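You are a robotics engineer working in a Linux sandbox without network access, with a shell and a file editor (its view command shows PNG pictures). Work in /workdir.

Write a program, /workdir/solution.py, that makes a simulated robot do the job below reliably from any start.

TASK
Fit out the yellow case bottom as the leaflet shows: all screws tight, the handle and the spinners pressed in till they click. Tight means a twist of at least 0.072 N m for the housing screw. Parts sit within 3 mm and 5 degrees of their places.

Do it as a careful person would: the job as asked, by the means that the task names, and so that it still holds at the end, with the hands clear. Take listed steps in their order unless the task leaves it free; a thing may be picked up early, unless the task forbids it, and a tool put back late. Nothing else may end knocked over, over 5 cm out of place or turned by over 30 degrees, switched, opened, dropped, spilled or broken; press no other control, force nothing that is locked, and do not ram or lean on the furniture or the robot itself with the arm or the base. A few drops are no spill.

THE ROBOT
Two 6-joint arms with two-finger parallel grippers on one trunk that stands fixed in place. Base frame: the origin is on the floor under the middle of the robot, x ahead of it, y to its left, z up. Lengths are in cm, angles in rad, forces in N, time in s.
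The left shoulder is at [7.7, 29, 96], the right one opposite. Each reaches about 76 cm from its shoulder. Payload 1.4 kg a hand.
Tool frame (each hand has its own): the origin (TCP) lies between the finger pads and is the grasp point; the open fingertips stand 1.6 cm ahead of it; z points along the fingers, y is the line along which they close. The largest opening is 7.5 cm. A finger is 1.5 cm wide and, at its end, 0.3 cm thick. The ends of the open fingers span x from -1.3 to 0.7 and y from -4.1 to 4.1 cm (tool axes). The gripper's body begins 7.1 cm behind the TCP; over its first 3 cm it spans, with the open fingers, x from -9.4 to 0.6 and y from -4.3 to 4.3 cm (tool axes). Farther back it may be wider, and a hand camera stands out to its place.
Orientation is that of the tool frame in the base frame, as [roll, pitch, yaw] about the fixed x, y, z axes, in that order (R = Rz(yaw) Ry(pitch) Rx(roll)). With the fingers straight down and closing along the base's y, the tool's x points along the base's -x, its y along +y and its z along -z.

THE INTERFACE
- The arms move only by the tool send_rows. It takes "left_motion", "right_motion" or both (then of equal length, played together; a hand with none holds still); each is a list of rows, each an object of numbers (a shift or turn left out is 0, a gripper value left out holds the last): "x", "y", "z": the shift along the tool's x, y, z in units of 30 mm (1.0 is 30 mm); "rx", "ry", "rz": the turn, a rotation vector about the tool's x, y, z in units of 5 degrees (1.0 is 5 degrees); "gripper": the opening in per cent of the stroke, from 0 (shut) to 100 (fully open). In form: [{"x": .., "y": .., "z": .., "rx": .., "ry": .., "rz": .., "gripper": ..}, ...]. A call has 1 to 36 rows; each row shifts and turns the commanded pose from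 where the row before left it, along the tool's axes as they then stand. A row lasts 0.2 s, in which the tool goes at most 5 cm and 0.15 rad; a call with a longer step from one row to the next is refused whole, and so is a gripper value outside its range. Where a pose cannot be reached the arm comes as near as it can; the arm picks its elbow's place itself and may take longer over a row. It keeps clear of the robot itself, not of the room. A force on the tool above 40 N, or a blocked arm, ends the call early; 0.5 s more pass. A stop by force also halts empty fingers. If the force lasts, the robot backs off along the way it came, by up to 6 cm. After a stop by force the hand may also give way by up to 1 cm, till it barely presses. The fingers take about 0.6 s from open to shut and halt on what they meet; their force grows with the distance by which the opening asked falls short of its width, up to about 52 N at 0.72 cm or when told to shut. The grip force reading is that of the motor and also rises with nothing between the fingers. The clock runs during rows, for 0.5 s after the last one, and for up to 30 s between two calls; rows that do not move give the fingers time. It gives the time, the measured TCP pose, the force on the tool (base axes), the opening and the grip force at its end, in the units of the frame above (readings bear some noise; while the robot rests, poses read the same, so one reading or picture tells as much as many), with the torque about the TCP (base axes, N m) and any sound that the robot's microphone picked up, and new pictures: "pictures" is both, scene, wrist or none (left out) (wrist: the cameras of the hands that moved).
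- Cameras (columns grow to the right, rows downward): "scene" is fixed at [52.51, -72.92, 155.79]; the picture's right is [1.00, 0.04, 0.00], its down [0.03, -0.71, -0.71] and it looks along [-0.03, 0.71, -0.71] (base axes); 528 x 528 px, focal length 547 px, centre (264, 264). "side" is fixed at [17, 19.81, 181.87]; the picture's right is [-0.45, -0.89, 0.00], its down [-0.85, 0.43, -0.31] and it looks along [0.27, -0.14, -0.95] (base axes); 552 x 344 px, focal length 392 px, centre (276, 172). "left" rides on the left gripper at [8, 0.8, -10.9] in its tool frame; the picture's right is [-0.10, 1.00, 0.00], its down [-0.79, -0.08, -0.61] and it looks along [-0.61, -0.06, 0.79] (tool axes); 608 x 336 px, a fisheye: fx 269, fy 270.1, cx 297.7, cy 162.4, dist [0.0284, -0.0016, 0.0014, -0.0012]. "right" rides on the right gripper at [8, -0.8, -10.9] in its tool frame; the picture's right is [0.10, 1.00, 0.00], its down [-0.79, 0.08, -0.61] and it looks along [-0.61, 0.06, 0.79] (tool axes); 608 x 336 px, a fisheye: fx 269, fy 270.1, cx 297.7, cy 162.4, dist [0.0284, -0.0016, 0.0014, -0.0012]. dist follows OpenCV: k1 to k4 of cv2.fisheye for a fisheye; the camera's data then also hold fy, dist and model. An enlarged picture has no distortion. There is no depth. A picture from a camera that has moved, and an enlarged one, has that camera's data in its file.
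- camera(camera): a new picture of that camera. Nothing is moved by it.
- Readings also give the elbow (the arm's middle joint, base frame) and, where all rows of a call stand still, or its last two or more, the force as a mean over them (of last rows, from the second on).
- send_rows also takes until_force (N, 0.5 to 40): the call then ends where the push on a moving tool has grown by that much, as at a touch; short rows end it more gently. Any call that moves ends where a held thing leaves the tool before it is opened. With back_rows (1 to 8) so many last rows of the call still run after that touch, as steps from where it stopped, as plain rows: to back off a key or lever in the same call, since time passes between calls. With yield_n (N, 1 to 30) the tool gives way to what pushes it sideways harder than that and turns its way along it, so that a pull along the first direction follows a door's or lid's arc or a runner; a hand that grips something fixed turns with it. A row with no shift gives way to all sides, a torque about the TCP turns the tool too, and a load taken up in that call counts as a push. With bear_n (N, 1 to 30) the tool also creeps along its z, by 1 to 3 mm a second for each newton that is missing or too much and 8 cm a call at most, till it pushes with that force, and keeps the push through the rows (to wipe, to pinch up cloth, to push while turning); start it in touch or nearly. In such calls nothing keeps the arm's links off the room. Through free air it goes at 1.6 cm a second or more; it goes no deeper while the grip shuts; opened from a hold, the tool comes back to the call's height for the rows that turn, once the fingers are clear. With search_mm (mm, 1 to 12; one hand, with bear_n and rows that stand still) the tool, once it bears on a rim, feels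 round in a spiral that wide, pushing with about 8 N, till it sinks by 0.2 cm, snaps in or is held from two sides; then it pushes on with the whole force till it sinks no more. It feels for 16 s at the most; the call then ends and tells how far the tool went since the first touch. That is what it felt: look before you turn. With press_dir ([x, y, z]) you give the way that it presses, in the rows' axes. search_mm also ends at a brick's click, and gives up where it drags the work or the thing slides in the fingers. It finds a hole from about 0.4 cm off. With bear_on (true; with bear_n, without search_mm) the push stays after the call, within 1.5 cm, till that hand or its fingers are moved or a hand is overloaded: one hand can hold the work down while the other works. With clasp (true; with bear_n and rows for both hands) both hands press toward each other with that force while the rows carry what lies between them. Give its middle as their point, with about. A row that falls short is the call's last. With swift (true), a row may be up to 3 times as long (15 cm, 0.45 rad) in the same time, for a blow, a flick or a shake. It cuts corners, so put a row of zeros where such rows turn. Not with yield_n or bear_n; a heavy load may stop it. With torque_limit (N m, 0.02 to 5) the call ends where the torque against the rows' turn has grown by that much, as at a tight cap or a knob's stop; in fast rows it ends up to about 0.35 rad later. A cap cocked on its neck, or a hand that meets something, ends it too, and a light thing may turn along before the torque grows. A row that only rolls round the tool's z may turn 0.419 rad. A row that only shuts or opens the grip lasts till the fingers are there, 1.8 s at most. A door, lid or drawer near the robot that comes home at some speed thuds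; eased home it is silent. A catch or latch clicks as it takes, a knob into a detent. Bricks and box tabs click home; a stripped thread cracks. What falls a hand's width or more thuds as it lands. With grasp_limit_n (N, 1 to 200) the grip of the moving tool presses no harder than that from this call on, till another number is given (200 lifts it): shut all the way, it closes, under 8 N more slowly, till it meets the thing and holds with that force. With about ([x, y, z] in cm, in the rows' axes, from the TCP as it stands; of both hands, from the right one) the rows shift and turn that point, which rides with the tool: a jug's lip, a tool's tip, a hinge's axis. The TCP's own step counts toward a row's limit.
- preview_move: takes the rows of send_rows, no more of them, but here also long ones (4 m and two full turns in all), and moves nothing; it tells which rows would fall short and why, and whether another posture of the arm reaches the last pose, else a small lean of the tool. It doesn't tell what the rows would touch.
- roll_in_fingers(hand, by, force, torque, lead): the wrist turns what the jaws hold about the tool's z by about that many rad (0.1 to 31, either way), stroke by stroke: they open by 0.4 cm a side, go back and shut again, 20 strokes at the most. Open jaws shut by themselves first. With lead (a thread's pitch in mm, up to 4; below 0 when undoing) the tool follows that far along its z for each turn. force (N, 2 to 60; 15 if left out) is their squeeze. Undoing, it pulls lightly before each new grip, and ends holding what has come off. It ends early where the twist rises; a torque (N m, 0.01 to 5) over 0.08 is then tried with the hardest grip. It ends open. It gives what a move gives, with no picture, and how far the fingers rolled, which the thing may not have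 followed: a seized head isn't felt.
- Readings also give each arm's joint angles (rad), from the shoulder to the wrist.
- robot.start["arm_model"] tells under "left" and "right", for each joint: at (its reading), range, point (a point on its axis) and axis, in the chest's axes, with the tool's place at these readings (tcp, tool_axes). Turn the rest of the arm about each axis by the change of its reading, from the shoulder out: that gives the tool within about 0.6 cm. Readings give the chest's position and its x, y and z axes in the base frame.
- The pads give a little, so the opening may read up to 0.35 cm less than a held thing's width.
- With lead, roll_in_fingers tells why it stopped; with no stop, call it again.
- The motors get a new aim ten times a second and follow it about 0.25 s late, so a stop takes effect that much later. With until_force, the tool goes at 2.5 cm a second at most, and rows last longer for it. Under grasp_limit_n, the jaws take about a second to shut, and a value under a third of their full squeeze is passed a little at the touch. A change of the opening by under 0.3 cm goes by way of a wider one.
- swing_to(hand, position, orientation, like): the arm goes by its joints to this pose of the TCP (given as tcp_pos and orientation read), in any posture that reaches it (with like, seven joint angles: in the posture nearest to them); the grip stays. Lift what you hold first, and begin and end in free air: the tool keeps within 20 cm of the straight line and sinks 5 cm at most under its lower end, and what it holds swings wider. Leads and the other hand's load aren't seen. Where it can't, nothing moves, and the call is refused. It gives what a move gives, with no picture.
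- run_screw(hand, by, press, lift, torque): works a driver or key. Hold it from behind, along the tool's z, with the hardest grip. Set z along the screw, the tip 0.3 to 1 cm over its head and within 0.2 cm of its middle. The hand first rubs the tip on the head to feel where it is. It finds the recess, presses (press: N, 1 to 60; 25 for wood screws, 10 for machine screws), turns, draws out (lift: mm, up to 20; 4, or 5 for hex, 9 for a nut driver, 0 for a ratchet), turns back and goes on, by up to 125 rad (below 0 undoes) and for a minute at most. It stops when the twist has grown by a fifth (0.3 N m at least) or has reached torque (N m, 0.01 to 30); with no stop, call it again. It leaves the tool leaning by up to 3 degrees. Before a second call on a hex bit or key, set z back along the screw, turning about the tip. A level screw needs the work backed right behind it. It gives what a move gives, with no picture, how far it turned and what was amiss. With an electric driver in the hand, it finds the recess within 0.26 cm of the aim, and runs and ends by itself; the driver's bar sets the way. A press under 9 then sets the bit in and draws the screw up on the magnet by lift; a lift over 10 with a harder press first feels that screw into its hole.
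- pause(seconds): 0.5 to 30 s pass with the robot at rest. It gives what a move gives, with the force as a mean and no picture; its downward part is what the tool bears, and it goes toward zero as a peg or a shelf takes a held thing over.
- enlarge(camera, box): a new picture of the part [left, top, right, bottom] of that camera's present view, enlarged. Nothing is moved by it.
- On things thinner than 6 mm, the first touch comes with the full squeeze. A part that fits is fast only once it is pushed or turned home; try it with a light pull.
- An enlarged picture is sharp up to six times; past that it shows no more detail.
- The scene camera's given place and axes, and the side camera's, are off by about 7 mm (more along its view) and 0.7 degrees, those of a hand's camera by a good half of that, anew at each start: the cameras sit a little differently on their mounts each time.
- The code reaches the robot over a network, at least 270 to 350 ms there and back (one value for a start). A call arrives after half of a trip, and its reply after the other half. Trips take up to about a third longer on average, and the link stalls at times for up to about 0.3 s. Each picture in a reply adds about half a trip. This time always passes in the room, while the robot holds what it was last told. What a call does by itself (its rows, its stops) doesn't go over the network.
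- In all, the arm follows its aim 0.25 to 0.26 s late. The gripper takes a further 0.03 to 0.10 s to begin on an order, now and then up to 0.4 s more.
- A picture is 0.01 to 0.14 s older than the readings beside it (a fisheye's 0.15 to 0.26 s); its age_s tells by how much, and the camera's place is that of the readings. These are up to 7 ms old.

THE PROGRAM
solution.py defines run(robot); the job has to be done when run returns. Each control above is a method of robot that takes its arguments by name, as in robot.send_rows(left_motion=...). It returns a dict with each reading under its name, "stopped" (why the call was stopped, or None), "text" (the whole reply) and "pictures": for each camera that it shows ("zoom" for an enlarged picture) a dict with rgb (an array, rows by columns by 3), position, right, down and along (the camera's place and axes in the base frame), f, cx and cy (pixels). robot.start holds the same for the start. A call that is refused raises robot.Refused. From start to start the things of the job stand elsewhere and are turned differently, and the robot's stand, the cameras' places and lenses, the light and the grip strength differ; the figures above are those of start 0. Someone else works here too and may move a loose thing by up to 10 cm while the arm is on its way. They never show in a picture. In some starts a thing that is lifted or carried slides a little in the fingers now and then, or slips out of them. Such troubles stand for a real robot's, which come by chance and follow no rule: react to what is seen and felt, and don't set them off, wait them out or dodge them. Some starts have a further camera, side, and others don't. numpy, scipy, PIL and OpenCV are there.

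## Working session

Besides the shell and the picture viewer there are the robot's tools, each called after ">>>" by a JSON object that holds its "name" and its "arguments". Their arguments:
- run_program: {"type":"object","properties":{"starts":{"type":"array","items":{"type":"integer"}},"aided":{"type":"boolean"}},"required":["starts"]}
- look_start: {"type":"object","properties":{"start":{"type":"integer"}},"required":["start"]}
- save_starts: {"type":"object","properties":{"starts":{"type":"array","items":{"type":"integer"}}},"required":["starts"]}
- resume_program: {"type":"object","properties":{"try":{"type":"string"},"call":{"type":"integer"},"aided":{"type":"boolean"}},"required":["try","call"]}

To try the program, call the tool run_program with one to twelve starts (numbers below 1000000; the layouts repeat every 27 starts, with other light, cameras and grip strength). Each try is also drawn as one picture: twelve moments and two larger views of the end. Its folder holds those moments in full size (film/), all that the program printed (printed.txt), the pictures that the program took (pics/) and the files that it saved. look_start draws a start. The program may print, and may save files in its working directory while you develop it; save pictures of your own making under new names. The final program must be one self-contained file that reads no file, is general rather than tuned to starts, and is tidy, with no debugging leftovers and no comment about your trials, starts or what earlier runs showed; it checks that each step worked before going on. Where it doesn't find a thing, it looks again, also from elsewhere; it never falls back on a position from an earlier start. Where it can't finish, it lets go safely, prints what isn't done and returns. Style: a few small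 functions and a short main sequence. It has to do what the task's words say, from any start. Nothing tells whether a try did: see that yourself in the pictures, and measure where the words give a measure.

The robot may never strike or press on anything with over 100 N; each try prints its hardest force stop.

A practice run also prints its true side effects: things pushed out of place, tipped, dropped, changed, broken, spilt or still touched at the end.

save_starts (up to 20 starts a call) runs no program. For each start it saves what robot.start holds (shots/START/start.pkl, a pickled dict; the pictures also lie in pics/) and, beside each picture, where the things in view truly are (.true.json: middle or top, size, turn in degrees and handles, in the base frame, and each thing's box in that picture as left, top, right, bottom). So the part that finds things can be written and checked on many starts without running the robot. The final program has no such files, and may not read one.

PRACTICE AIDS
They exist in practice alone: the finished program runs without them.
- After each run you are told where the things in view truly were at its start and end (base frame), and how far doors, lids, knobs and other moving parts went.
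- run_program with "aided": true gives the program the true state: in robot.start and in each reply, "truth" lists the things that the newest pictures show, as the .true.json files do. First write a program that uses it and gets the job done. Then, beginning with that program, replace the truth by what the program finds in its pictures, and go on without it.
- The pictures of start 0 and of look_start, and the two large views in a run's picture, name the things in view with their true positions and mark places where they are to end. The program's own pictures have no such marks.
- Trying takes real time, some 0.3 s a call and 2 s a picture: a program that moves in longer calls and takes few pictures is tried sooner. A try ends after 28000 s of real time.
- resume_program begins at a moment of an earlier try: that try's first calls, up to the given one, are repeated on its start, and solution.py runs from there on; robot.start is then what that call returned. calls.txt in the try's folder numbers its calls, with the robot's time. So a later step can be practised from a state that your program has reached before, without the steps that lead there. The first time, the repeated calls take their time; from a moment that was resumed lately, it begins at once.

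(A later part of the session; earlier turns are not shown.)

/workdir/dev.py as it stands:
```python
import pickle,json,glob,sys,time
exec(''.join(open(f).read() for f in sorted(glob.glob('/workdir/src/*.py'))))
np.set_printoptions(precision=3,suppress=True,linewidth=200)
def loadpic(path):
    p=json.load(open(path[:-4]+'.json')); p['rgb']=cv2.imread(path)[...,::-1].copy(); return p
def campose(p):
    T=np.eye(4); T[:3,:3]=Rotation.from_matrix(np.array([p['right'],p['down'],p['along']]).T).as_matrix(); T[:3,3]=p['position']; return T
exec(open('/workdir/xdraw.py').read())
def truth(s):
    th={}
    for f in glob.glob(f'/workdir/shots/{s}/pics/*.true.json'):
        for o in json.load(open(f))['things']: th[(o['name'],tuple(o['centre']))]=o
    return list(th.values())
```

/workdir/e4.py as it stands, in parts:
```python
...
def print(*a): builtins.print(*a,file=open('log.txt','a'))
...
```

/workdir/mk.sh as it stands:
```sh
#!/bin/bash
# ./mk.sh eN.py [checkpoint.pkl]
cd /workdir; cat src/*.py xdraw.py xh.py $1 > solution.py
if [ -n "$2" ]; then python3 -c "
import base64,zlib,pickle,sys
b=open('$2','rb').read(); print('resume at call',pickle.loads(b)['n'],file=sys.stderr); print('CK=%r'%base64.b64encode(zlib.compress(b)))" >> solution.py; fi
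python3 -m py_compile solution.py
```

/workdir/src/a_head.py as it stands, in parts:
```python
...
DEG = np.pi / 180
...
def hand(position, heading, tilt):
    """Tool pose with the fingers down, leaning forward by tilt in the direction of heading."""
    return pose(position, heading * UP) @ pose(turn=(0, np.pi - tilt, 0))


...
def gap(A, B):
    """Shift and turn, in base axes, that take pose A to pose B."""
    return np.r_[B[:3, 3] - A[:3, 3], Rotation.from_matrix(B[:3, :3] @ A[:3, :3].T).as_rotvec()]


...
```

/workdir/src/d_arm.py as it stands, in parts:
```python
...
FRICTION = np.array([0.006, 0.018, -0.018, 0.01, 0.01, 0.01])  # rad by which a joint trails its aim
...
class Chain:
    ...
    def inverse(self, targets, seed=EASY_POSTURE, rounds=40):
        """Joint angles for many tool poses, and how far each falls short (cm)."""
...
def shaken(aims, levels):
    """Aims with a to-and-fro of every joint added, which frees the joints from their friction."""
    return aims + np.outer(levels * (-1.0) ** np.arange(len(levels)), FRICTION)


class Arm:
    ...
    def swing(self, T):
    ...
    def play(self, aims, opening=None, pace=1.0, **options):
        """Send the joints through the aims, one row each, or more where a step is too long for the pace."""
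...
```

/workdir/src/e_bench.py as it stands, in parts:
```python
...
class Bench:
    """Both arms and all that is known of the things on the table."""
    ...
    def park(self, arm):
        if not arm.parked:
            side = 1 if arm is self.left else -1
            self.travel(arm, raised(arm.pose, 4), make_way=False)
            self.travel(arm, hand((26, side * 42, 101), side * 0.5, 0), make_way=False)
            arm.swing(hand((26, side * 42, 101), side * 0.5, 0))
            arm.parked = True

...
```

>>> {"name": "run_program", "arguments": {"starts": [0,4,13], "aided": true}}

```text
start 0: the program crashed; ended at 228 s after 91 calls; force stops 0; side effects: none; picture: runs/013_start0/film.png
truly, at the start (base frame, cm): case bottom middle [54.6, 3.3, 76.6], turned -92.0 degrees; swivel bush middle [46.1, -20.1, 75.2], turned -87.0 degrees; swivel bush middle [46.3, -24.1, 75.2], turned -87.0 degrees; wheel housing middle [50.6, 28.9, 75.1], turned -95.0 degrees; wheel housing middle [49.1, 40.1, 75.1], turned 83.0 degrees; swivel bush middle [46.5, -28.1, 75.2], turned -87.0 degrees; wheel housing middle [61.0, 26.5, 75.1], turned -86.0 degrees; swivel bush middle [46.8, -32.1, 75.2], turned -87.0 degrees; wheel housing middle [66.4, 37.5, 75.1], turned 74.0 degrees; housing screw middle [36.6, -26.3, 75.2], turned -73.0 degrees; twin spinner middle [59.4, -24.4, 78.3], turned -121.0 degrees; housing screw middle [37.7, -30.1, 75.2], turned -73.0 degrees; twin spinner middle [54.7, -32.1, 78.3], turned -121.0 degrees; housing screw middle [38.9, -33.9, 75.2], turned -73.0 degrees; twin spinner middle [67.1, -29.1, 78.3], turned -121.0 degrees; housing screw middle [40.0, -37.8, 75.2], turned -73.0 degrees
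truly, at the end (base frame, cm): case bottom middle [54.6, 3.3, 76.6], turned -92.0 degrees; swivel bush middle [46.1, -20.1, 75.2], turned -87.0 degrees; swivel bush middle [46.3, -24.1, 75.2], turned -87.0 degrees; wheel housing middle [50.3, 28.3, 75.1], turned -102.0 degrees; wheel housing middle [56.7, 33.9, 75.1], turned 90.0 degrees; swivel bush middle [46.5, -28.1, 75.2], turned -87.0 degrees; wheel housing middle [61.0, 26.5, 75.1], turned -86.0 degrees; swivel bush middle [46.8, -32.1, 75.2], turned -87.0 degrees; wheel housing middle [66.4, 37.5, 75.1], turned 74.0 degrees; twin spinner middle [59.4, -24.4, 78.3], turned -121.0 degrees; housing screw middle [37.7, -30.1, 75.2], turned -73.0 degrees; twin spinner middle [54.7, -32.1, 78.3], turned -121.0 degrees; twin spinner middle [67.1, -29.1, 78.3], turned -121.0 degrees; housing screw middle [40.0, -37.8, 75.2], turned -73.0 degrees; twin spinner middle [62.4, -36.8, 78.3], turned -121.0 degrees; grab handle middle [41.6, 36.8, 75.6], turned -88.0 degrees
Traceback (most recent call last):
  File "solution.py", line 1084, in run
    pick(bench,arm,part,hold,tilt); seat=hover(bench,arm,spot,turn); checkpoint(bench,f'hover{k}')
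    ~~~~^^^^^^^^^^^^^^^^^^^^^^^^^^
  File "solution.py", line 981, in pick
    raise Trouble(f"the {part.name} isn't between the fingers")
<run_path>.Trouble: the housing isn't between the fingers

start 4: the program crashed; ended at 177 s after 81 calls; force stops 0; side effects: none; picture: runs/013_start4/film.png
truly, at the start (base frame, cm): case bottom middle [56.1, 3.3, 76.6], turned -93.0 degrees; swivel bush middle [47.8, -18.7, 75.2], turned -91.0 degrees; swivel bush middle [47.7, -22.7, 75.2], turned -91.0 degrees; wheel housing middle [50.0, 30.6, 75.1], turned -120.0 degrees; wheel housing middle [54.3, 41.8, 75.1], turned 105.0 degrees; swivel bush middle [47.6, -26.7, 75.2], turned -91.0 degrees; wheel housing middle [59.8, 26.6, 75.1], turned -93.0 degrees; swivel bush middle [47.5, -30.7, 75.2], turned -91.0 degrees; wheel housing middle [68.6, 37.4, 75.1], turned 113.0 degrees; housing screw middle [40.3, -24.7, 75.2], turned -101.0 degrees; twin spinner middle [53.7, -26.3, 78.3], turned -83.0 degrees; housing screw middle [39.5, -28.6, 75.2], turned -101.0 degrees; twin spinner middle [54.7, -35.3, 78.3], turned -83.0 degrees; housing screw middle [38.8, -32.5, 75.2], turned -101.0 degrees; twin spinner middle [62.6, -25.3, 78.3], turned -83.0 degrees; housing screw middle [38.0, -36.4, 75.2], turned -101.0 degrees
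truly, at the end (base frame, cm): case bottom middle [56.0, 3.3, 76.6], turned -92.0 degrees; swivel bush middle [47.8, -18.7, 75.2], turned -91.0 degrees; swivel bush middle [47.7, -22.7, 75.2], turned -91.0 degrees; wheel housing middle [50.0, 30.6, 75.1], turned -120.0 degrees; wheel housing middle [62.6, 14.9, 79.9], turned 88.0 degrees; swivel bush middle [47.6, -26.7, 75.2], turned -91.0 degrees; wheel housing middle [59.8, 26.6, 75.1], turned -93.0 degrees; swivel bush middle [47.5, -30.7, 75.2], turned -91.0 degrees; wheel housing middle [66.8, 42.8, 75.1], turned 110.0 degrees; housing screw middle [40.3, -24.7, 75.2], turned -101.0 degrees; twin spinner middle [53.7, -26.3, 78.3], turned -83.0 degrees; housing screw middle [39.5, -28.6, 75.2], turned -101.0 degrees; twin spinner middle [54.7, -35.3, 78.3], turned -83.0 degrees; housing screw middle [38.8, -32.5, 75.2], turned -101.0 degrees; twin spinner middle [62.6, -25.3, 78.3], turned -83.0 degrees; housing screw middle [38.0, -36.4, 75.2], turned -101.0 degrees
Traceback (most recent call last):
  File "solution.py", line 1084, in run
    pick(bench,arm,part,hold,tilt); seat=hover(bench,arm,spot,turn); checkpoint(bench,f'hover{k}')
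    ~~~~^^^^^^^^^^^^^^^^^^^^^^^^^^
  File "solution.py", line 974, in pick
    sight(bench, arm, part, apply(part.T, hold.point))
    ~~~~~^^^^^^^^^^^^^^^^^^^^^^^^^^^^^^^^^^^^^^^^^^^^^
  File "solution.py", line 950, in sight
    raise Trouble(f"the {root.name} isn't where it was")
<run_path>.Trouble: the housing isn't where it was

start 13: the program ran to its end; ended at 250 s after 113 calls; force stops 0; side effects: none; picture: runs/013_start13/film.png
truly, at the start (base frame, cm): case bottom middle [55.7, 1.4, 76.6], turned -92.0 degrees; swivel bush middle [46.6, -19.5, 75.2], turned -88.0 degrees; swivel bush middle [46.7, -23.5, 75.2], turned -88.0 degrees; wheel housing middle [54.9, 27.5, 75.1], turned -84.0 degrees; wheel housing middle [49.3, 38.5, 75.1], turned 126.0 degrees; swivel bush middle [46.8, -27.5, 75.2], turned -88.0 degrees; wheel housing middle [67.1, 28.6, 75.1], turned -89.0 degrees; swivel bush middle [46.9, -31.5, 75.2], turned -88.0 degrees; wheel housing middle [68.3, 37.8, 75.1], turned 92.0 degrees; housing screw middle [38.4, -20.9, 75.2], turned -97.0 degrees; twin spinner middle [56.6, -21.9, 78.3], turned -112.0 degrees; housing screw middle [37.9, -24.9, 75.2], turned -97.0 degrees; twin spinner middle [53.3, -30.3, 78.3], turned -112.0 degrees; housing screw middle [37.5, -28.8, 75.2], turned -97.0 degrees; twin spinner middle [65.0, -25.3, 78.3], turned -112.0 degrees; housing screw middle [37.0, -32.8, 75.2], turned -97.0 degrees
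truly, at the end (base frame, cm): case bottom middle [55.6, 1.4, 76.6], turned -92.0 degrees; swivel bush middle [46.6, -19.5, 75.2], turned -88.0 degrees; swivel bush middle [46.7, -23.5, 75.2], turned -88.0 degrees; wheel housing middle [54.9, 27.5, 75.1], turned -84.0 degrees; wheel housing middle [62.1, 13.0, 79.9], turned 88.0 degrees; swivel bush middle [46.8, -27.5, 75.2], turned -88.0 degrees; wheel housing middle [67.1, 28.6, 75.1], turned -89.0 degrees; swivel bush middle [46.9, -31.5, 75.2], turned -88.0 degrees; wheel housing middle [49.7, 13.5, 79.9], turned 88.0 degrees; housing screw middle [38.4, -20.9, 75.2], turned -97.0 degrees; twin spinner middle [56.6, -21.9, 78.3], turned -112.0 degrees; housing screw middle [37.9, -24.9, 75.2], turned -97.0 degrees; twin spinner middle [53.3, -30.3, 78.3], turned -112.0 degrees; housing screw middle [37.5, -28.8, 75.2], turned -97.0 degrees; twin spinner middle [65.0, -25.3, 78.3], turned -112.0 degrees; housing screw middle [37.0, -32.8, 75.2], turned -97.0 degrees
```

```bash
cd /workdir && sed -n '/CHECKPOINT survey/,$p' runs/013_start13/log.txt | cut -c1-170; echo; sed -n '/CHECKPOINT survey/,$p' runs/013_start0/log.txt | cut -c1-170; grep found runs/013_start0/log.txt
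```

```text
CHECKPOINT survey call 46 t 108.0
plan housing [48.73 39.87 73.82] -> [62.77 14.63 78.62] goal left tilt 27.0 headings 37.45256317154288 -0.638734262996395 cost 1.51
   fit015 HOUSING t=114 m=0.80 d [ 0.15  0.32  0.04 -0.14  0.32  0.06] sd [0.02 0.01 0.02] 0.2s
    glide [ 0.04 -0.04 -0.04  0.04 -0.07 -0.02] sag [0. 0. 0. 0. 0. 0.] F [ 0.   1.3 -0.4]
    glide [-0.17 -0.07 -0.07 -0.02  0.17 -0.08] sag [-0.51 -0.53 -0.16  1.19 -0.33 -0.3 ] F [-0.3 -0.7 -0.2]
    glide [-0.17 -0.02 -0.07 -0.12  0.31  0.03] sag [-0.85  0.27 -2.68  1.75 -0.37 -0.03] F [0.3 0.1 0. ]
    glide [ 0.02  0.01 -0.04 -0.03  0.02 -0.13] sag [-0.55  0.38 -3.52  0.18 -0.01 -0.12] F [ 0.  -0.5  0.4]
   closed 4.44 [ 0.03  0.01 -0.04 -0.03  0.02 -0.13] 38.1
   fit016 HOUSING t=127 m=0.84 d [-0.02 -0.08  0.06 -0.21  0.27 -0.15] sd [0.02 0.01 0.02] 0.2s
   grip vs plan (tool axes) [ 0.05 -0.05 -0.09  0.08 -0.03 -0.02]
    glide [-0.29 -0.01 -0.36 -0.05  0.82  0.22] sag [-0.33 -0.26 -3.09  0.36  0.61  0.85] F [ 1.4  0.  -0.5]
   MOVED since reading 0.11 0.207
   fit017 HOUSING t=130 m=0.76 d [ 0.03 -0.07 -0.    0.02  0.03 -0.06] sd [0.02 0.01 0.01] 0.2s
    held housing change in tool [ 0.02 -0.07 -0.01 -0.    0.01  0.07] w 4.44
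   fit018 CASE t=135 m=0.69 d [ 0.02 -0.17  0.17  0.04 -0.12 -0.12] sd [0.04 0.01 0.04] 0.2s
   fit019 HOUSING t=135 m=0.84 d [ 0.06  0.11  0.02 -0.1   0.06 -0.05] sd [0.02 0.01 0.01] 0.2s
    held housing change in tool [-0.07  0.11  0.01  0.11  0.05  0.  ] w 4.44
    glide [-0.31  0.04 -0.34  0.2   0.51 -0.01] sag [-0.33 -0.26 -3.09  0.36  0.61  0.85] F [ 1.  -0.3 -0.1]
    glide [-0.02 -0.02  0.24  0.05  0.12 -0.08] sag [-0.77  1.86 -7.89  2.82  0.04  0.69] F [-0.1  0.2 -0.5]
   fit020 CASE t=142 m=0.77 d [ 0.13  0.17  0.18  0.03 -0.06  0.26] sd [0.04 0.01 0.04] 0.1s
   fit021 HOUSING t=142 m=0.69 d [ 0.01 -0.02 -0.03 -0.08 -0.05 -0.04] sd [0.02 0.01 0.01] 0.2s
    held housing change in tool [ 0.   -0.02  0.03  0.09 -0.05 -0.  ] w 4.44
    glide [-0.11  0.   -0.31  0.18  0.4   0.07] sag [-0.91  1.04 -3.09 -1.98  0.12  1.13] F [ 0.   0.5 -0.3]
    glide [-0.02 -0.06 -0.17 -0.02  0.23  0.02] sag [-1.27 -1.98 -1.28 -3.87 -0.7   0.61] F [-0.4 -0.3 -0.6]
    glide [-0.08  0.1  -0.13 -0.02  0.35  0.02] sag [-1.61 -5.06  2.48 -6.14 -0.4  -0.08] F [ 2.4 -0.5 -0.3]
    glide [-0.16 -0.06 -0.25 -0.02  0.34  0.02] sag [-0.79 -6.27  3.43 -8.15  0.58  0.19] F [-2.4  0.2  0.1]
CHECKPOINT hover2 call 67 t 153.9
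    glide [ 0.12 -0.11  0.16 -0.12 -0.4  -0.03] sag [-1.26 -6.6   0.74 -7.52  1.01 -0.71] F [ 1.5 -0.9 -1.4]
rel seat [ 0.12 -0.11  0.31 -0.12 -0.4  -0.03]
    bear (0, 0, -3) [ 0.01  0.04 -0.45  0.13  0.   -0.02] F [-3.6  0.9  1.2] w 4.44
rel seat [ 0.01  0.04 -0.14  0.13  0.   -0.02]
    bear (0, 0, -6) [-0.01  0.13 -0.17 -0.02  0.12  0.02] F [3.1 0.1 3.3] w 4.44
    bear (0, 0, -6) [-0.16  0.04 -0.23 -0.02  0.51  0.08] F [-2.3  0.9  4. ] w 4.44
   fit022 CASE t=164 m=0.63 d [-0.27 -0.01  0.01  0.09  0.02  0.23] sd [0.04 0.01 0.04] 0.2s
   fit023 HOUSING t=164 m=0.71 d [-0.01 -0.01  0.01 -0.32  0.36 -0.04] sd [0.03 0.01 0.02] 0.2s
    held housing change in tool [ 0.   -0.01 -0.01  0.3   0.35 -0.1 ] w 4.44
seen in pocket [ 0.12  0.02 -0.06 -0.4   0.79 -0.2 ]
    bear (0, 0, 0) [ 0.11 -0.05  0.17 -0.1  -0.29  0.06] F [-0.2  0.1 -0.9] w 4.44
    glide [ 0.29 -0.17  0.54 -0.25 -0.69  0.27] sag [-1.26 -6.6   0.74 -7.52  1.01 -0.71] F [-0.1 -0.4  0. ]
   fit024 CASE t=171 m=0.63 d [ 0.11 -0.02  0.21 -0.   -0.03 -0.07] sd [0.03 0.01 0.04] 0.1s
   fit025 HOUSING t=171 m=0.55 d [-0.3   0.1  -0.04 -0.02  0.23  0.44] sd [0.03 0.01 0.03] 0.9s
seen in pocket [-0.06  0.07  0.08 -0.53  0.72  0.3 ]
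CHECKPOINT housing2 call 77 t 171.1
plan housing [68.1  40.   73.82] -> [50.3  14.71 78.82] goal left tilt 36.0 headings 3.4786687916013466 -0.3364494318179386 cost 1.85
   fit026 HOUSING t=177 m=0.85 d [ 0.14 -0.07  0.21 -0.06  0.32 -0.  ] sd [0.02 0.01 0.02] 0.2s
    glide [ 0.13  0.08  0.35  0.19 -0.18  0.13] sag [-1.26 -6.6   0.74 -7.52  1.01 -0.71] F [-2.1  0.  -0.1]
    glide [-0.03  0.05  0.04  0.18 -0.01 -0.05] sag [ -1.27  -6.76   5.54 -11.21  -0.38  -0.81] F [ 1.5  0.8 -0.3]
    glide [ 0.23  0.09  0.36  0.22 -0.58  0.07] sag [ -1.22  -5.44   3.49 -10.26  -1.16   0.2 ] F [ 0.9 -0.1  0. ]
    glide [-0.08  0.05  0.07 -0.   -0.08  0.11] sag [-1.15 -4.11  4.89 -8.69 -1.99  0.28] F [-2.7 -0.4 -0.2]
    glide [ 0.24  0.03  0.39  0.11 -0.36  0.06] sag [-0.77 -0.29  0.09 -5.11 -2.11 -0.09] F [2.3 0.5 0.1]
   closed 4.38 [ 0.31 -0.03  0.36  0.04 -0.71 -0.01] 37.8
   MOVED since reading 0.07 0.219
   fit027 HOUSING t=192 m=0.71 d [ 0.03 -0.03  0.22  0.08 -0.15 -0.66] sd [0.03 0.01 0.01] 0.2s
   grip vs plan (tool axes) [0.46 0.02 0.11 0.29 0.24 0.59]
    glide [-0.18  0.12 -0.59 -0.14  0.62  0.22] sag [-0.98 -1.4   4.89 -8.82 -2.7  -0.44] F [ 4.8  0.9 -2.2]
   MOVED since reading 0.17 0.216
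   fit028 HOUSING t=196 m=0.75 d [-0.07 -0.17 -0.07 -0.14  0.69  0.14] sd [0.03 0.01 0.01] 0.2s
    held housing change in tool [ 0.11 -0.16  0.01 -0.    0.7  -0.17] w 4.38
   fit029 CASE t=202 m=0.61 d [-0.22 -0.06  0.08 -0.05  0.09 -0.05] sd [0.02 0.01 0.02] 0.2s
   fit030 HOUSING t=202 m=0.81 d [ 0.1   0.14  0.11  0.02 -0.24  0.  ] sd [0.02 0.01 0.01] 0.2s
    held housing change in tool [-0.14  0.14 -0.03 -0.02 -0.24  0.01] w 4.38
    glide [-0.38  0.03 -0.18  0.03  0.7  -0.07] sag [-0.98 -1.4   4.89 -8.82 -2.7  -0.44] F [-1.3 -0.5 -0.7]
    glide [-0.22  0.   -0.3  -0.06  0.53 -0.13] sag [ -1.34  -0.51   2.46 -12.12  -1.39  -1.22] F [-0.2  0.7 -0.5]
    glide [-0.13 -0.01 -0.25  0.03  0.41  0.05] sag [ -1.25  -1.98   0.9  -12.46   0.59  -1.33] F [ 0.   0.4 -1.5]
    glide [-0.09  0.02 -0.14 -0.06  0.19 -0.13] sag [ -1.56  -4.03   0.96 -13.48   0.89  -2.32] F [ 0.6 -0.2 -1.1]
   fit031 CASE t=214 m=0.55 d [ 0.06  0.12  0.14 -0.12  0.14  0.09] sd [0.01 0.01 0.01] 1.2s
   fit032 HOUSING t=214 m=0.80 d [ 0.03 -0.02 -0.   -0.01 -0.1   0.11] sd [0.02 0.01 0.01] 0.3s
    held housing change in tool [-0.02 -0.02  0.02 -0.06 -0.1  -0.1 ] w 4.38
    glide [-0.07 -0.07 -0.06  0.09  0.05 -0.04] sag [ -1.25  -4.53  -0.29 -12.73   2.29  -1.75] F [ 0.6 -0.3 -1.1]
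    glide [-0.03 -0.01  0.01 -0.09  0.04  0.11] sag [ -2.3   -4.76  -0.88 -12.52   1.46  -2.07] F [ 0.7 -0.4  0.5]
CHECKPOINT hover3 call 99 t 221.6
    glide [ 0.08  0.03  0.05  0.01 -0.46  0.  ] sag [ -2.28  -4.49  -1.04 -12.91   1.63  -3.09] F [-0.2  0.4 -0.6]
rel seat [ 0.08  0.03  0.2   0.01 -0.46  0.  ]
    bear (0, 0, -3) [-0.04 -0.05 -0.27 -0.04 -0.12 -0.03] F [ 2.2 -0.4 -1.5] w 4.38
rel seat [-0.04 -0.05 -0.07 -0.04 -0.12 -0.03]
    bear (0, 0, -6) [-0.05  0.03 -0.19 -0.13 -0.07 -0.1 ] F [ 0.2 -0.5  4.7] w 4.38
    bear (0, 0, -6) [-0.07  0.06 -0.19 -0.09 -0.06 -0.06] F [0.  0.3 4.3] w 4.38
   fit033 CASE t=232 m=0.56 d [-0.19  0.03 -0.04  0.12  0.29  0.01] sd [0.01 0.01 0.01] 1.2s
   fit034 HOUSING t=232 m=0.79 d [ 0.02 -0.02  0.02 -0.04  0.05  0.1 ] sd [0.03 0.01 0.01] 0.2s
    held housing change in tool [-0.03 -0.02  0.   -0.03  0.05 -0.1 ] w 4.38
seen in pocket [ 0.13  0.03 -0.05 -0.37 -0.18  0.03]
    bear (0, 0, 0) [ 0.11  0.01  0.13 -0.13 -0.29  0.07] F [-1.3 -0.1 -0.3] w 4.38
    glide [ 0.24  0.03  0.07  0.01 -0.4   0.11] sag [ -2.28  -4.49  -1.04 -12.91   1.63  -3.09] F [ 0.7 -1.1 -0.8]
   fit035 CASE t=240 m=0.59 d [ 0.16 -0.04  0.15 -0.07  0.1   0.05] sd [0.02 0.01 0.01] 1.0s
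   fit036 HOUSING t=240 m=0.62 d [-0.27 -0.   -0.06  0.27 -0.43 -0.09] sd [0.03 0.01 0.02] 0.2s
seen in pocket [-0.02  0.03  0.02 -0.23 -0.89  0.  ]
CHECKPOINT housing3 call 109 t 240.0

CHECKPOINT survey call 46 t 104.7
plan housing [49.37 40.1  73.86] -> [61.6  14.82 78.66] goal left tilt 27.0 headings -7.186109018141598 -2.083891259744211 cost 1.46
   fit015 HOUSING t=111 m=0.89 d [ 0.14  0.1  -0.05  0.12  0.04  0.24] sd [0.02 0.01 0.01] 0.2s
    glide [-0.08 -0.05 -0.02 -0.08  0.1   0.07] sag [0. 0. 0. 0. 0. 0.] F [-0.4 -0.7  0.1]
    glide [ 0.03  0.01 -0.01 -0.   -0.08 -0.11] sag [-0.15  0.47 -1.13 -0.05  0.07 -0.72] F [-0.5  0.5 -0.6]
   closed 4.41 [ 0.03 -0.01 -0.01 -0.01 -0.08 -0.11] 36.1
   fit016 HOUSING t=119 m=0.90 d [ 0.03  0.02 -0.04  0.06 -0.08 -0.09] sd [0.02 0.01 0.01] 0.2s
   grip vs plan (tool axes) [-0.01  0.04 -0.03  0.03 -0.05 -0.04]
    glide [-0.25 -0.01 -0.56 -0.14  1.17  0.08] sag [-0.04  0.16 -1.01  0.55  0.62  0.  ] F [ 0.  -0.1  0.2]
   fit017 HOUSING t=122 m=0.86 d [ 0.   -0.05 -0.    0.13  0.64 -0.05] sd [0.02 0.01 0.01] 0.2s
    held housing change in tool [-0.   -0.05  0.01 -0.02  0.65  0.06] w 4.41
   STOPPED 126.5 stopped in row 15 (left hand): the held thing left the tool; the commanded pose is now the measured one
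   TEXT 126.5 ['stopped in row 15 (left hand): the held thing left the tool; the commanded pose is now the measured one']
   MOVED since reading 0.17 0.182
   fit018 CASE t=126 m=0.76 d [ 0.1   0.19  0.03  0.08 -0.1   0.11] sd [0.03 0.01 0.03] 0.2s
   MOVED since reading 0.33 0.181
   fit019 HOUSING t=126 m=0.05 d [ 0.    0.02 -0.04 -0.26 -1.31  0.05] sd [0.08 0.04 0.06] 1.0s
    held housing change in tool [ 0.02  0.02  0.04  0.13 -1.32 -0.11] w 0.15
    glide [-1.65  9.27  1.45  0.01  1.04 -1.46] sag [-0.04  0.16 -1.01  0.55  0.62  0.  ] F [-3.6 -0.2 -0.7]
    glide [-1.76  9.11  1.25  0.38  1.12 -1.62] sag [ 4.76  4.96 -5.81  5.35  5.42  4.8 ] F [-0.7  0.  -2. ]
    glide [-1.78  8.91  1.28  0.37  1.18 -1.5 ] sag [  9.56   9.76 -10.61  10.15  10.22   9.6 ] F [-0.3 -0.1 -0.1]
    glide [-2.03  8.62  1.31  0.4   1.57 -1.5 ] sag [ 14.36  14.56 -15.41  14.95  15.02  14.4 ] F [-0.4  0.4  0.4]
   fit020 CASE t=155 m=0.71 d [-0.05 -0.07 -0.    0.03 -0.08 -0.21] sd [0.03 0.01 0.03] 0.2s
   fit021 HOUSING t=155 m=0.06 d [ 0.19  0.07  0.1  -0.09  0.33 -0.22] sd [0.09 0.04 0.07] 0.9s
    held housing change in tool [-0.2   0.08 -0.01  0.2   0.32  0.15] w 0.02
    glide [-2.03  8.37  0.98  0.61  1.53 -1.51] sag [ 19.16  19.36 -20.21  19.75  19.82  19.2 ] F [-0.9 -0.3 -0.2]
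    glide [-2.22  8.2   0.6   0.92  2.13 -1.5 ] sag [ 23.96  24.16 -25.01  24.55  24.62  24.  ] F [ 0.6 -0.3  0.1]
    glide [-2.39  7.97  0.61  1.    2.18 -1.1 ] sag [ 28.76  28.96 -29.81  29.35  29.42  28.8 ] F [-1.5  0.6 -0.8]
    glide [-2.44  7.89  0.47  1.39  2.49 -1.04] sag [ 33.56  33.76 -34.61  34.15  34.22  33.6 ] F [-0.3 -0.3 -0.6]
CHECKPOINT hover2 call 67 t 181.1
    glide [-2.49  7.82  0.53  1.48  2.36 -0.88] sag [ 38.36  38.56 -39.41  38.95  39.02  38.4 ] F [-1.4 -0.5  0.6]
rel seat [-2.49  7.82  0.68  1.48  2.36 -0.88]
    bear (0, 0, -3) [-3.46  8.07 -0.97  2.55  4.78 -0.97] F [-0.9  0.7 -0.3] w 0.02
rel seat [-3.46  8.07 -0.29  2.55  4.78 -0.97]
    bear (0, 0, -6) [-4.93  8.57 -2.54  3.74  8.33 -1.27] F [0.1 0.  0.4] w 0.02
    bear (0, 0, -6) [-5.17  8.94 -2.94  4.02  9.   -1.08] F [ 0.  -0.8  0. ] w 0.02
   fit022 CASE t=195 m=0.66 d [-0.15 -0.24  0.    0.07  0.04 -0.24] sd [0.04 0.02 0.02] 0.8s
   fit023 HOUSING t=195 m=0.09 d [0.16 0.04 0.05 0.18 3.85 0.44] sd [0.07 0.02 0.05] 0.9s
    held housing change in tool [-0.17  0.05  0.01 -0.    3.85 -0.2 ] w 0.02
seen in pocket [-5.51  9.38 -3.08  3.99  8.87 -0.84]
    bear (0, 0, 0) [-1.96  7.83 -0.25  1.94  3.43 -0.91] F [ 2.7  1.  -0.6] w 0.02
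    glide [-1.63  8.02  0.11  1.32  4.22 -1.17] sag [ 38.36  38.56 -39.41  38.95  39.02  38.4 ] F [-0.7 -0.8  0.2]
   fit024 CASE t=204 m=0.73 d [ 0.07  0.24 -0.31  0.46  0.05  0.17] sd [0.02 0.04 0.02] 0.3s
   fit025 HOUSING t=204 m=0.00 d [0. 0. 0. 0. 0. 0.] sd [0.12 0.12 0.03] 0.1s
seen in pocket [-7.7  17.31 -3.25  5.93 12.31 -1.64]
CHECKPOINT housing2 call 77 t 203.5
plan housing [66.82 37.69 73.86] -> [49.21 15.38 78.45] goal left tilt 33.0 headings -15.451911396306583 -2.241658062973562 cost 1.81
   fit026 HOUSING t=207 m=0.79 d [ 0.05 -0.37 -0.1   0.02 -0.3  -0.45] sd [0.04 0.03 0.04] 0.1s
    glide [-10.81  10.66   6.9    9.1   19.89   7.51] sag [ 38.36  38.56 -39.41  38.95  39.02  38.4 ] F [-1.3 -0.8 -0.1]
    glide [-11.16  11.1    6.89   9.22  20.33   6.7 ] sag [ 43.16  43.36 -34.61  34.15  34.22  43.2 ] F [ 1.8  0.7 -0.9]
    glide [-10.63  10.55   6.73   8.95  18.14   7.03] sag [ 47.96  48.16 -29.81  29.35  29.42  48.  ] F [ 1.2  0.  -0.6]
    glide [-12.41  12.56   9.99  11.45  21.39   9.34] sag [ 52.76  52.96 -26.12  24.55  24.62  52.8 ] F [-1.1 -1.1 -0.4]
    glide [-11.68  10.62   5.05   9.14  20.07   8.11] sag [ 57.56  57.76 -21.32  19.75  19.82  57.6 ] F [-3.4 -0.9 -0.5]
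   closed 0.01 [-11.6   10.62   5.05   9.22  19.99   7.91] 40.3
found screw rack [ 38.5  -32.31  73.7 ] -73.33208228002262
found bush rack [ 46.62 -26.43  73.67] 93.0786233450529
found spinner rack [ 62.06 -29.75  73.74] -121.3462098827754
found housing [50.86 28.92 73.5 ] -95.7753930042664
found housing [49.37 40.1  73.61] 82.8138909818584
found housing [61.16 26.46 73.47] -86.61974751124048
found handle [41.81 36.82 73.7 ] 91.72250829035497
found housing [66.82 37.69 73.68] 74.5480886036934
```

```bash
cd /workdir
cat > e9.py <<'EOF'
def run(robot):
    bench=Bench(robot); arm=bench.left; rng=np.random.default_rng(0); out=[]
    bench.park(bench.right)
    for T in (hand((60,14,90),-0.05,30*DEG),hand((48,30,88),0.3,12*DEG)):
        arm.swing(T); q0=arm.chain.inverse(T)[0][0]
        for k in range(36):
            a=rng.uniform(0.3,2.2,6)*np.abs(FRICTION)*np.where(np.abs(q0-arm.q)>0.012,np.sign(q0-arm.q),rng.choice([-1,1],6))
            q=arm.q; end=q+np.sign(a)*np.maximum(np.abs(a)-np.abs(FRICTION),0); n=2+k%2
            arm.play([q+a]*n+[end]); out.append(('pulse',n,a,arm.q-q))
        for name,levels in (('a',np.linspace(2.5,0,14)),('b',np.r_[np.linspace(2.4,.8,10),0]),('c',None)):
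            for k in range(5):
                arm.play([q0+rng.choice([-1,1],6)*0.035]*2)
                if name=='c': arm.play(list(np.repeat(shaken(q0,np.linspace(1.7,.7,6)),2,axis=0))+[q0])
                else: arm.play(shaken(q0,levels))
                out.append((name,0,gap(T,arm.pose),arm.q-q0))
    pickle.dump(out,open('out.pkl','wb'))
EOF
./mk.sh e9.py
```

```text
(no output)
```

>>> {"name": "run_program", "arguments": {"starts": [0,13], "aided": true}}

```text
start 0: the program ran to its end; ended at 261 s after 140 calls; force stops 0; side effects: none; picture: runs/014_start0/film.png
truly, at the start (base frame, cm): case bottom middle [54.6, 3.3, 76.6], turned -92.0 degrees; swivel bush middle [46.1, -20.1, 75.2], turned -87.0 degrees; swivel bush middle [46.3, -24.1, 75.2], turned -87.0 degrees; wheel housing middle [50.6, 28.9, 75.1], turned -95.0 degrees; wheel housing middle [49.1, 40.1, 75.1], turned 83.0 degrees; swivel bush middle [46.5, -28.1, 75.2], turned -87.0 degrees; wheel housing middle [61.0, 26.5, 75.1], turned -86.0 degrees; swivel bush middle [46.8, -32.1, 75.2], turned -87.0 degrees; wheel housing middle [66.4, 37.5, 75.1], turned 74.0 degrees; housing screw middle [36.6, -26.3, 75.2], turned -73.0 degrees; twin spinner middle [59.4, -24.4, 78.3], turned -121.0 degrees; housing screw middle [37.7, -30.1, 75.2], turned -73.0 degrees; twin spinner middle [54.7, -32.1, 78.3], turned -121.0 degrees; housing screw middle [38.9, -33.9, 75.2], turned -73.0 degrees; twin spinner middle [67.1, -29.1, 78.3], turned -121.0 degrees; housing screw middle [40.0, -37.8, 75.2], turned -73.0 degrees
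truly, at the end (base frame, cm): case bottom middle [54.6, 3.3, 76.6], turned -92.0 degrees; swivel bush middle [46.1, -20.1, 75.2], turned -87.0 degrees; swivel bush middle [46.3, -24.1, 75.2], turned -87.0 degrees; wheel housing middle [50.6, 28.9, 75.1], turned -95.0 degrees; wheel housing middle [49.1, 40.1, 75.1], turned 83.0 degrees; swivel bush middle [46.5, -28.1, 75.2], turned -87.0 degrees; wheel housing middle [61.0, 26.5, 75.1], turned -86.0 degrees; swivel bush middle [46.8, -32.1, 75.2], turned -87.0 degrees; wheel housing middle [66.4, 37.5, 75.1], turned 74.0 degrees; housing screw middle [36.6, -26.3, 75.2], turned -73.0 degrees; twin spinner middle [59.4, -24.4, 78.3], turned -121.0 degrees; housing screw middle [37.7, -30.1, 75.2], turned -73.0 degrees; twin spinner middle [54.7, -32.1, 78.3], turned -121.0 degrees; housing screw middle [38.9, -33.9, 75.2], turned -73.0 degrees; twin spinner middle [67.1, -29.1, 78.3], turned -121.0 degrees; housing screw middle [40.0, -37.8, 75.2], turned -73.0 degrees

start 13: the program ran to its end; ended at 261 s after 140 calls; force stops 0; side effects: none; picture: runs/014_start13/film.png
truly, at the start (base frame, cm): case bottom middle [55.7, 1.4, 76.6], turned -92.0 degrees; swivel bush middle [46.6, -19.5, 75.2], turned -88.0 degrees; swivel bush middle [46.7, -23.5, 75.2], turned -88.0 degrees; wheel housing middle [54.9, 27.5, 75.1], turned -84.0 degrees; wheel housing middle [49.3, 38.5, 75.1], turned 126.0 degrees; swivel bush middle [46.8, -27.5, 75.2], turned -88.0 degrees; wheel housing middle [67.1, 28.6, 75.1], turned -89.0 degrees; swivel bush middle [46.9, -31.5, 75.2], turned -88.0 degrees; wheel housing middle [68.3, 37.8, 75.1], turned 92.0 degrees; housing screw middle [38.4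, -20.9, 75.2], turned -97.0 degrees; twin spinner middle [56.6, -21.9, 78.3], turned -112.0 degrees; housing screw middle [37.9, -24.9, 75.2], turned -97.0 degrees; twin spinner middle [53.3, -30.3, 78.3], turned -112.0 degrees; housing screw middle [37.5, -28.8, 75.2], turned -97.0 degrees; twin spinner middle [65.0, -25.3, 78.3], turned -112.0 degrees; housing screw middle [37.0, -32.8, 75.2], turned -97.0 degrees
truly, at the end (base frame, cm): case bottom middle [55.7, 1.4, 76.6], turned -92.0 degrees; swivel bush middle [46.6, -19.5, 75.2], turned -88.0 degrees; swivel bush middle [46.7, -23.5, 75.2], turned -88.0 degrees; wheel housing middle [54.9, 27.5, 75.1], turned -84.0 degrees; wheel housing middle [49.3, 38.5, 75.1], turned 126.0 degrees; swivel bush middle [46.8, -27.5, 75.2], turned -88.0 degrees; wheel housing middle [67.1, 28.6, 75.1], turned -89.0 degrees; swivel bush middle [46.9, -31.5, 75.2], turned -88.0 degrees; wheel housing middle [68.3, 37.8, 75.1], turned 92.0 degrees; housing screw middle [38.4, -20.9, 75.2], turned -97.0 degrees; twin spinner middle [56.6, -21.9, 78.3], turned -112.0 degrees; housing screw middle [37.9, -24.9, 75.2], turned -97.0 degrees; twin spinner middle [53.3, -30.3, 78.3], turned -112.0 degrees; housing screw middle [37.5, -28.8, 75.2], turned -97.0 degrees; twin spinner middle [65.0, -25.3, 78.3], turned -112.0 degrees; housing screw middle [37.0, -32.8, 75.2], turned -97.0 degrees
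```

```bash
cd /workdir && cat plot.py | head -30; cat > t21.py <<'EOF'
import pickle,numpy as np,cv2,sys
np.set_printoptions(precision=2,suppress=True,linewidth=200)
R=sys.argv[1]
W=330;H=260; M=np.full((4*H,6*W,3),255,np.uint8)
for r,s in enumerate((0,13)):
    out=pickle.load(open(f'runs/{R}_start{s}/out.pkl','rb'))
    half=len(out)//2
    for p in range(2):
        o=out[p*half:(p+1)*half]
        for j in range(6):
            ox,oy=j*W+W//2,(2*r+p)*H+H//2
            for g in range(-40,41,10):
                cv2.line(M,(ox+g*4,oy-120),(ox+g*4,oy+120),(200,200,200) if g else (0,0,0))
                if abs(g)<=30: cv2.line(M,(ox-160,oy+g*4),(ox+160,oy+g*4),(200,200,200) if g else (0,0,0))
            for k,n,a,d in o:
                if k=='pulse': cv2.circle(M,(int(ox+a[j]*4000),int(oy-d[j]*4000)),2,(255,0,0) if n==2 else (0,0,255),-1)
        for name in 'abc':
            e=np.array([np.r_[x[2][:3],x[3]*1000] for x in o if x[0]==name])
            if len(e): print(s,p,name,'mean',e.mean(0),'sd',e.std(0))
cv2.imwrite('pics/pl.png',M)
EOF
python3 t21.py 014
```

```text
import numpy as np, cv2
COL=[(0,0,220),(0,150,0),(220,0,0),(0,150,200),(180,0,180),(150,150,0),(0,0,0)]
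def plot(series,title='',w=420,h=330,lines=True):
    im=np.full((h,w,3),255,np.uint8); X=np.concatenate([s[0] for s in series]); Y=np.concatenate([s[1] for s in series])
    x0,x1,y0,y1=X.min(),X.max()+1e-9,Y.min(),Y.max()+1e-9
    f=lambda x,y:(int(45+(x-x0)/(x1-x0)*(w-55)),int(h-25-(y-y0)/(y1-y0)*(h-50)))
    for v in np.linspace(0,1,5):
        x=x0+v*(x1-x0); y=y0+v*(y1-y0)
        cv2.line(im,f(x,y0),f(x,y1),(225,225,225)); cv2.line(im,f(x0,y),f(x1,y),(225,225,225))
        cv2.putText(im,'%.3g'%x,(f(x,y0)[0]-15,h-8),0,0.38,(0,0,0)); cv2.putText(im,'%.3g'%y,(2,f(x0,y)[1]+4),0,0.38,(0,0,0))
    for k,(x,y) in enumerate(series):
        P=[f(a,b) for a,b in zip(x,y)]
        if lines: cv2.polylines(im,[np.array(P)],False,COL[k%7],1,cv2.LINE_AA)
        for p in P: cv2.circle(im,p,2,COL[k%7],-1)
    cv2.putText(im,title,(60,15),0,0.5,(0,0,0)); return im
def tile(ims,cols,out):
    h=max(i.shape[0] for i in ims); w=max(i.shape[1] for i in ims)
    M=np.zeros(((len(ims)+cols-1)//cols*h,cols*w,3),np.uint8)
    for k,i in enumerate(ims): M[k//cols*h:k//cols*h+i.shape[0],k%cols*w:k%cols*w+i.shape[1]]=i
    cv2.imwrite(out,M)
0 0 a mean [ 0.03  0.04 -0.16 -1.05  5.98 -5.57  2.91 -0.86 -1.  ] sd [0.04 0.03 0.13 0.49 3.62 6.15 4.01 2.05 1.47]
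0 0 b mean [-0.05  0.04 -0.32 -0.63  8.32 -5.39  5.31 -1.05 -1.76] sd [0.06 0.07 0.15 1.04 4.57 8.53 5.48 1.46 1.02]
0 0 c mean [-0.07  0.07 -0.32 -0.96  2.5   6.43 -3.27 -1.43 -3.24] sd [0.04 0.04 0.19 0.52 2.44 3.63 4.08 2.62 1.68]
0 1 a mean [-0.08 -0.08 -0.17  2.42  2.31  3.18 -1.29  1.98  3.59] sd [0.05 0.02 0.09 0.94 3.19 2.17 0.56 1.51 1.44]
0 1 b mean [-0.12 -0.11 -0.29  2.41  1.96  8.63 -6.3   0.24  3.  ] sd [0.05 0.06 0.06 1.47 3.02 4.   3.   1.35 2.2 ]
0 1 c mean [ 0.   -0.09 -0.22  0.82  1.16  7.23 -9.3  -3.18  1.13] sd [0.03 0.05 0.11 1.46 2.64 2.   1.76 1.86 1.13]
13 0 a mean [-0.04  0.01 -0.01 -0.15  0.69 -1.4   2.79 -0.83 -1.25] sd [0.06 0.06 0.22 1.39 4.77 5.4  4.48 1.19 1.68]
13 0 b mean [-0.12 -0.01 -0.14  0.41 -3.9  11.85 -5.33 -1.19 -0.17] sd [0.05 0.03 0.15 0.63 5.12 5.11 4.11 0.87 1.8 ]
13 0 c mean [-0.12  0.04 -0.33 -0.02 -2.16 15.75 -8.9  -0.29 -0.12] sd [ 0.1   0.11  0.27  1.85  6.32 11.5   7.21  1.97  2.11]
13 1 a mean [-0.17 -0.12 -0.15  3.   -1.1   7.91 -2.42  0.53  1.04] sd [0.02 0.02 0.06 0.6  1.49 1.47 1.62 0.36 0.88]
13 1 b mean [-0.19 -0.13 -0.24  3.28 -1.07 11.17 -5.59  1.65  3.67] sd [0.03 0.06 0.13 1.89 2.64 1.68 1.65 1.94 1.59]
13 1 c mean [-0.21 -0.12 -0.23  2.37 -1.72 12.07 -5.61 -1.07  1.42] sd [0.06 0.05 0.07 1.35 1.07 4.49 3.13 1.47 1.74]
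```

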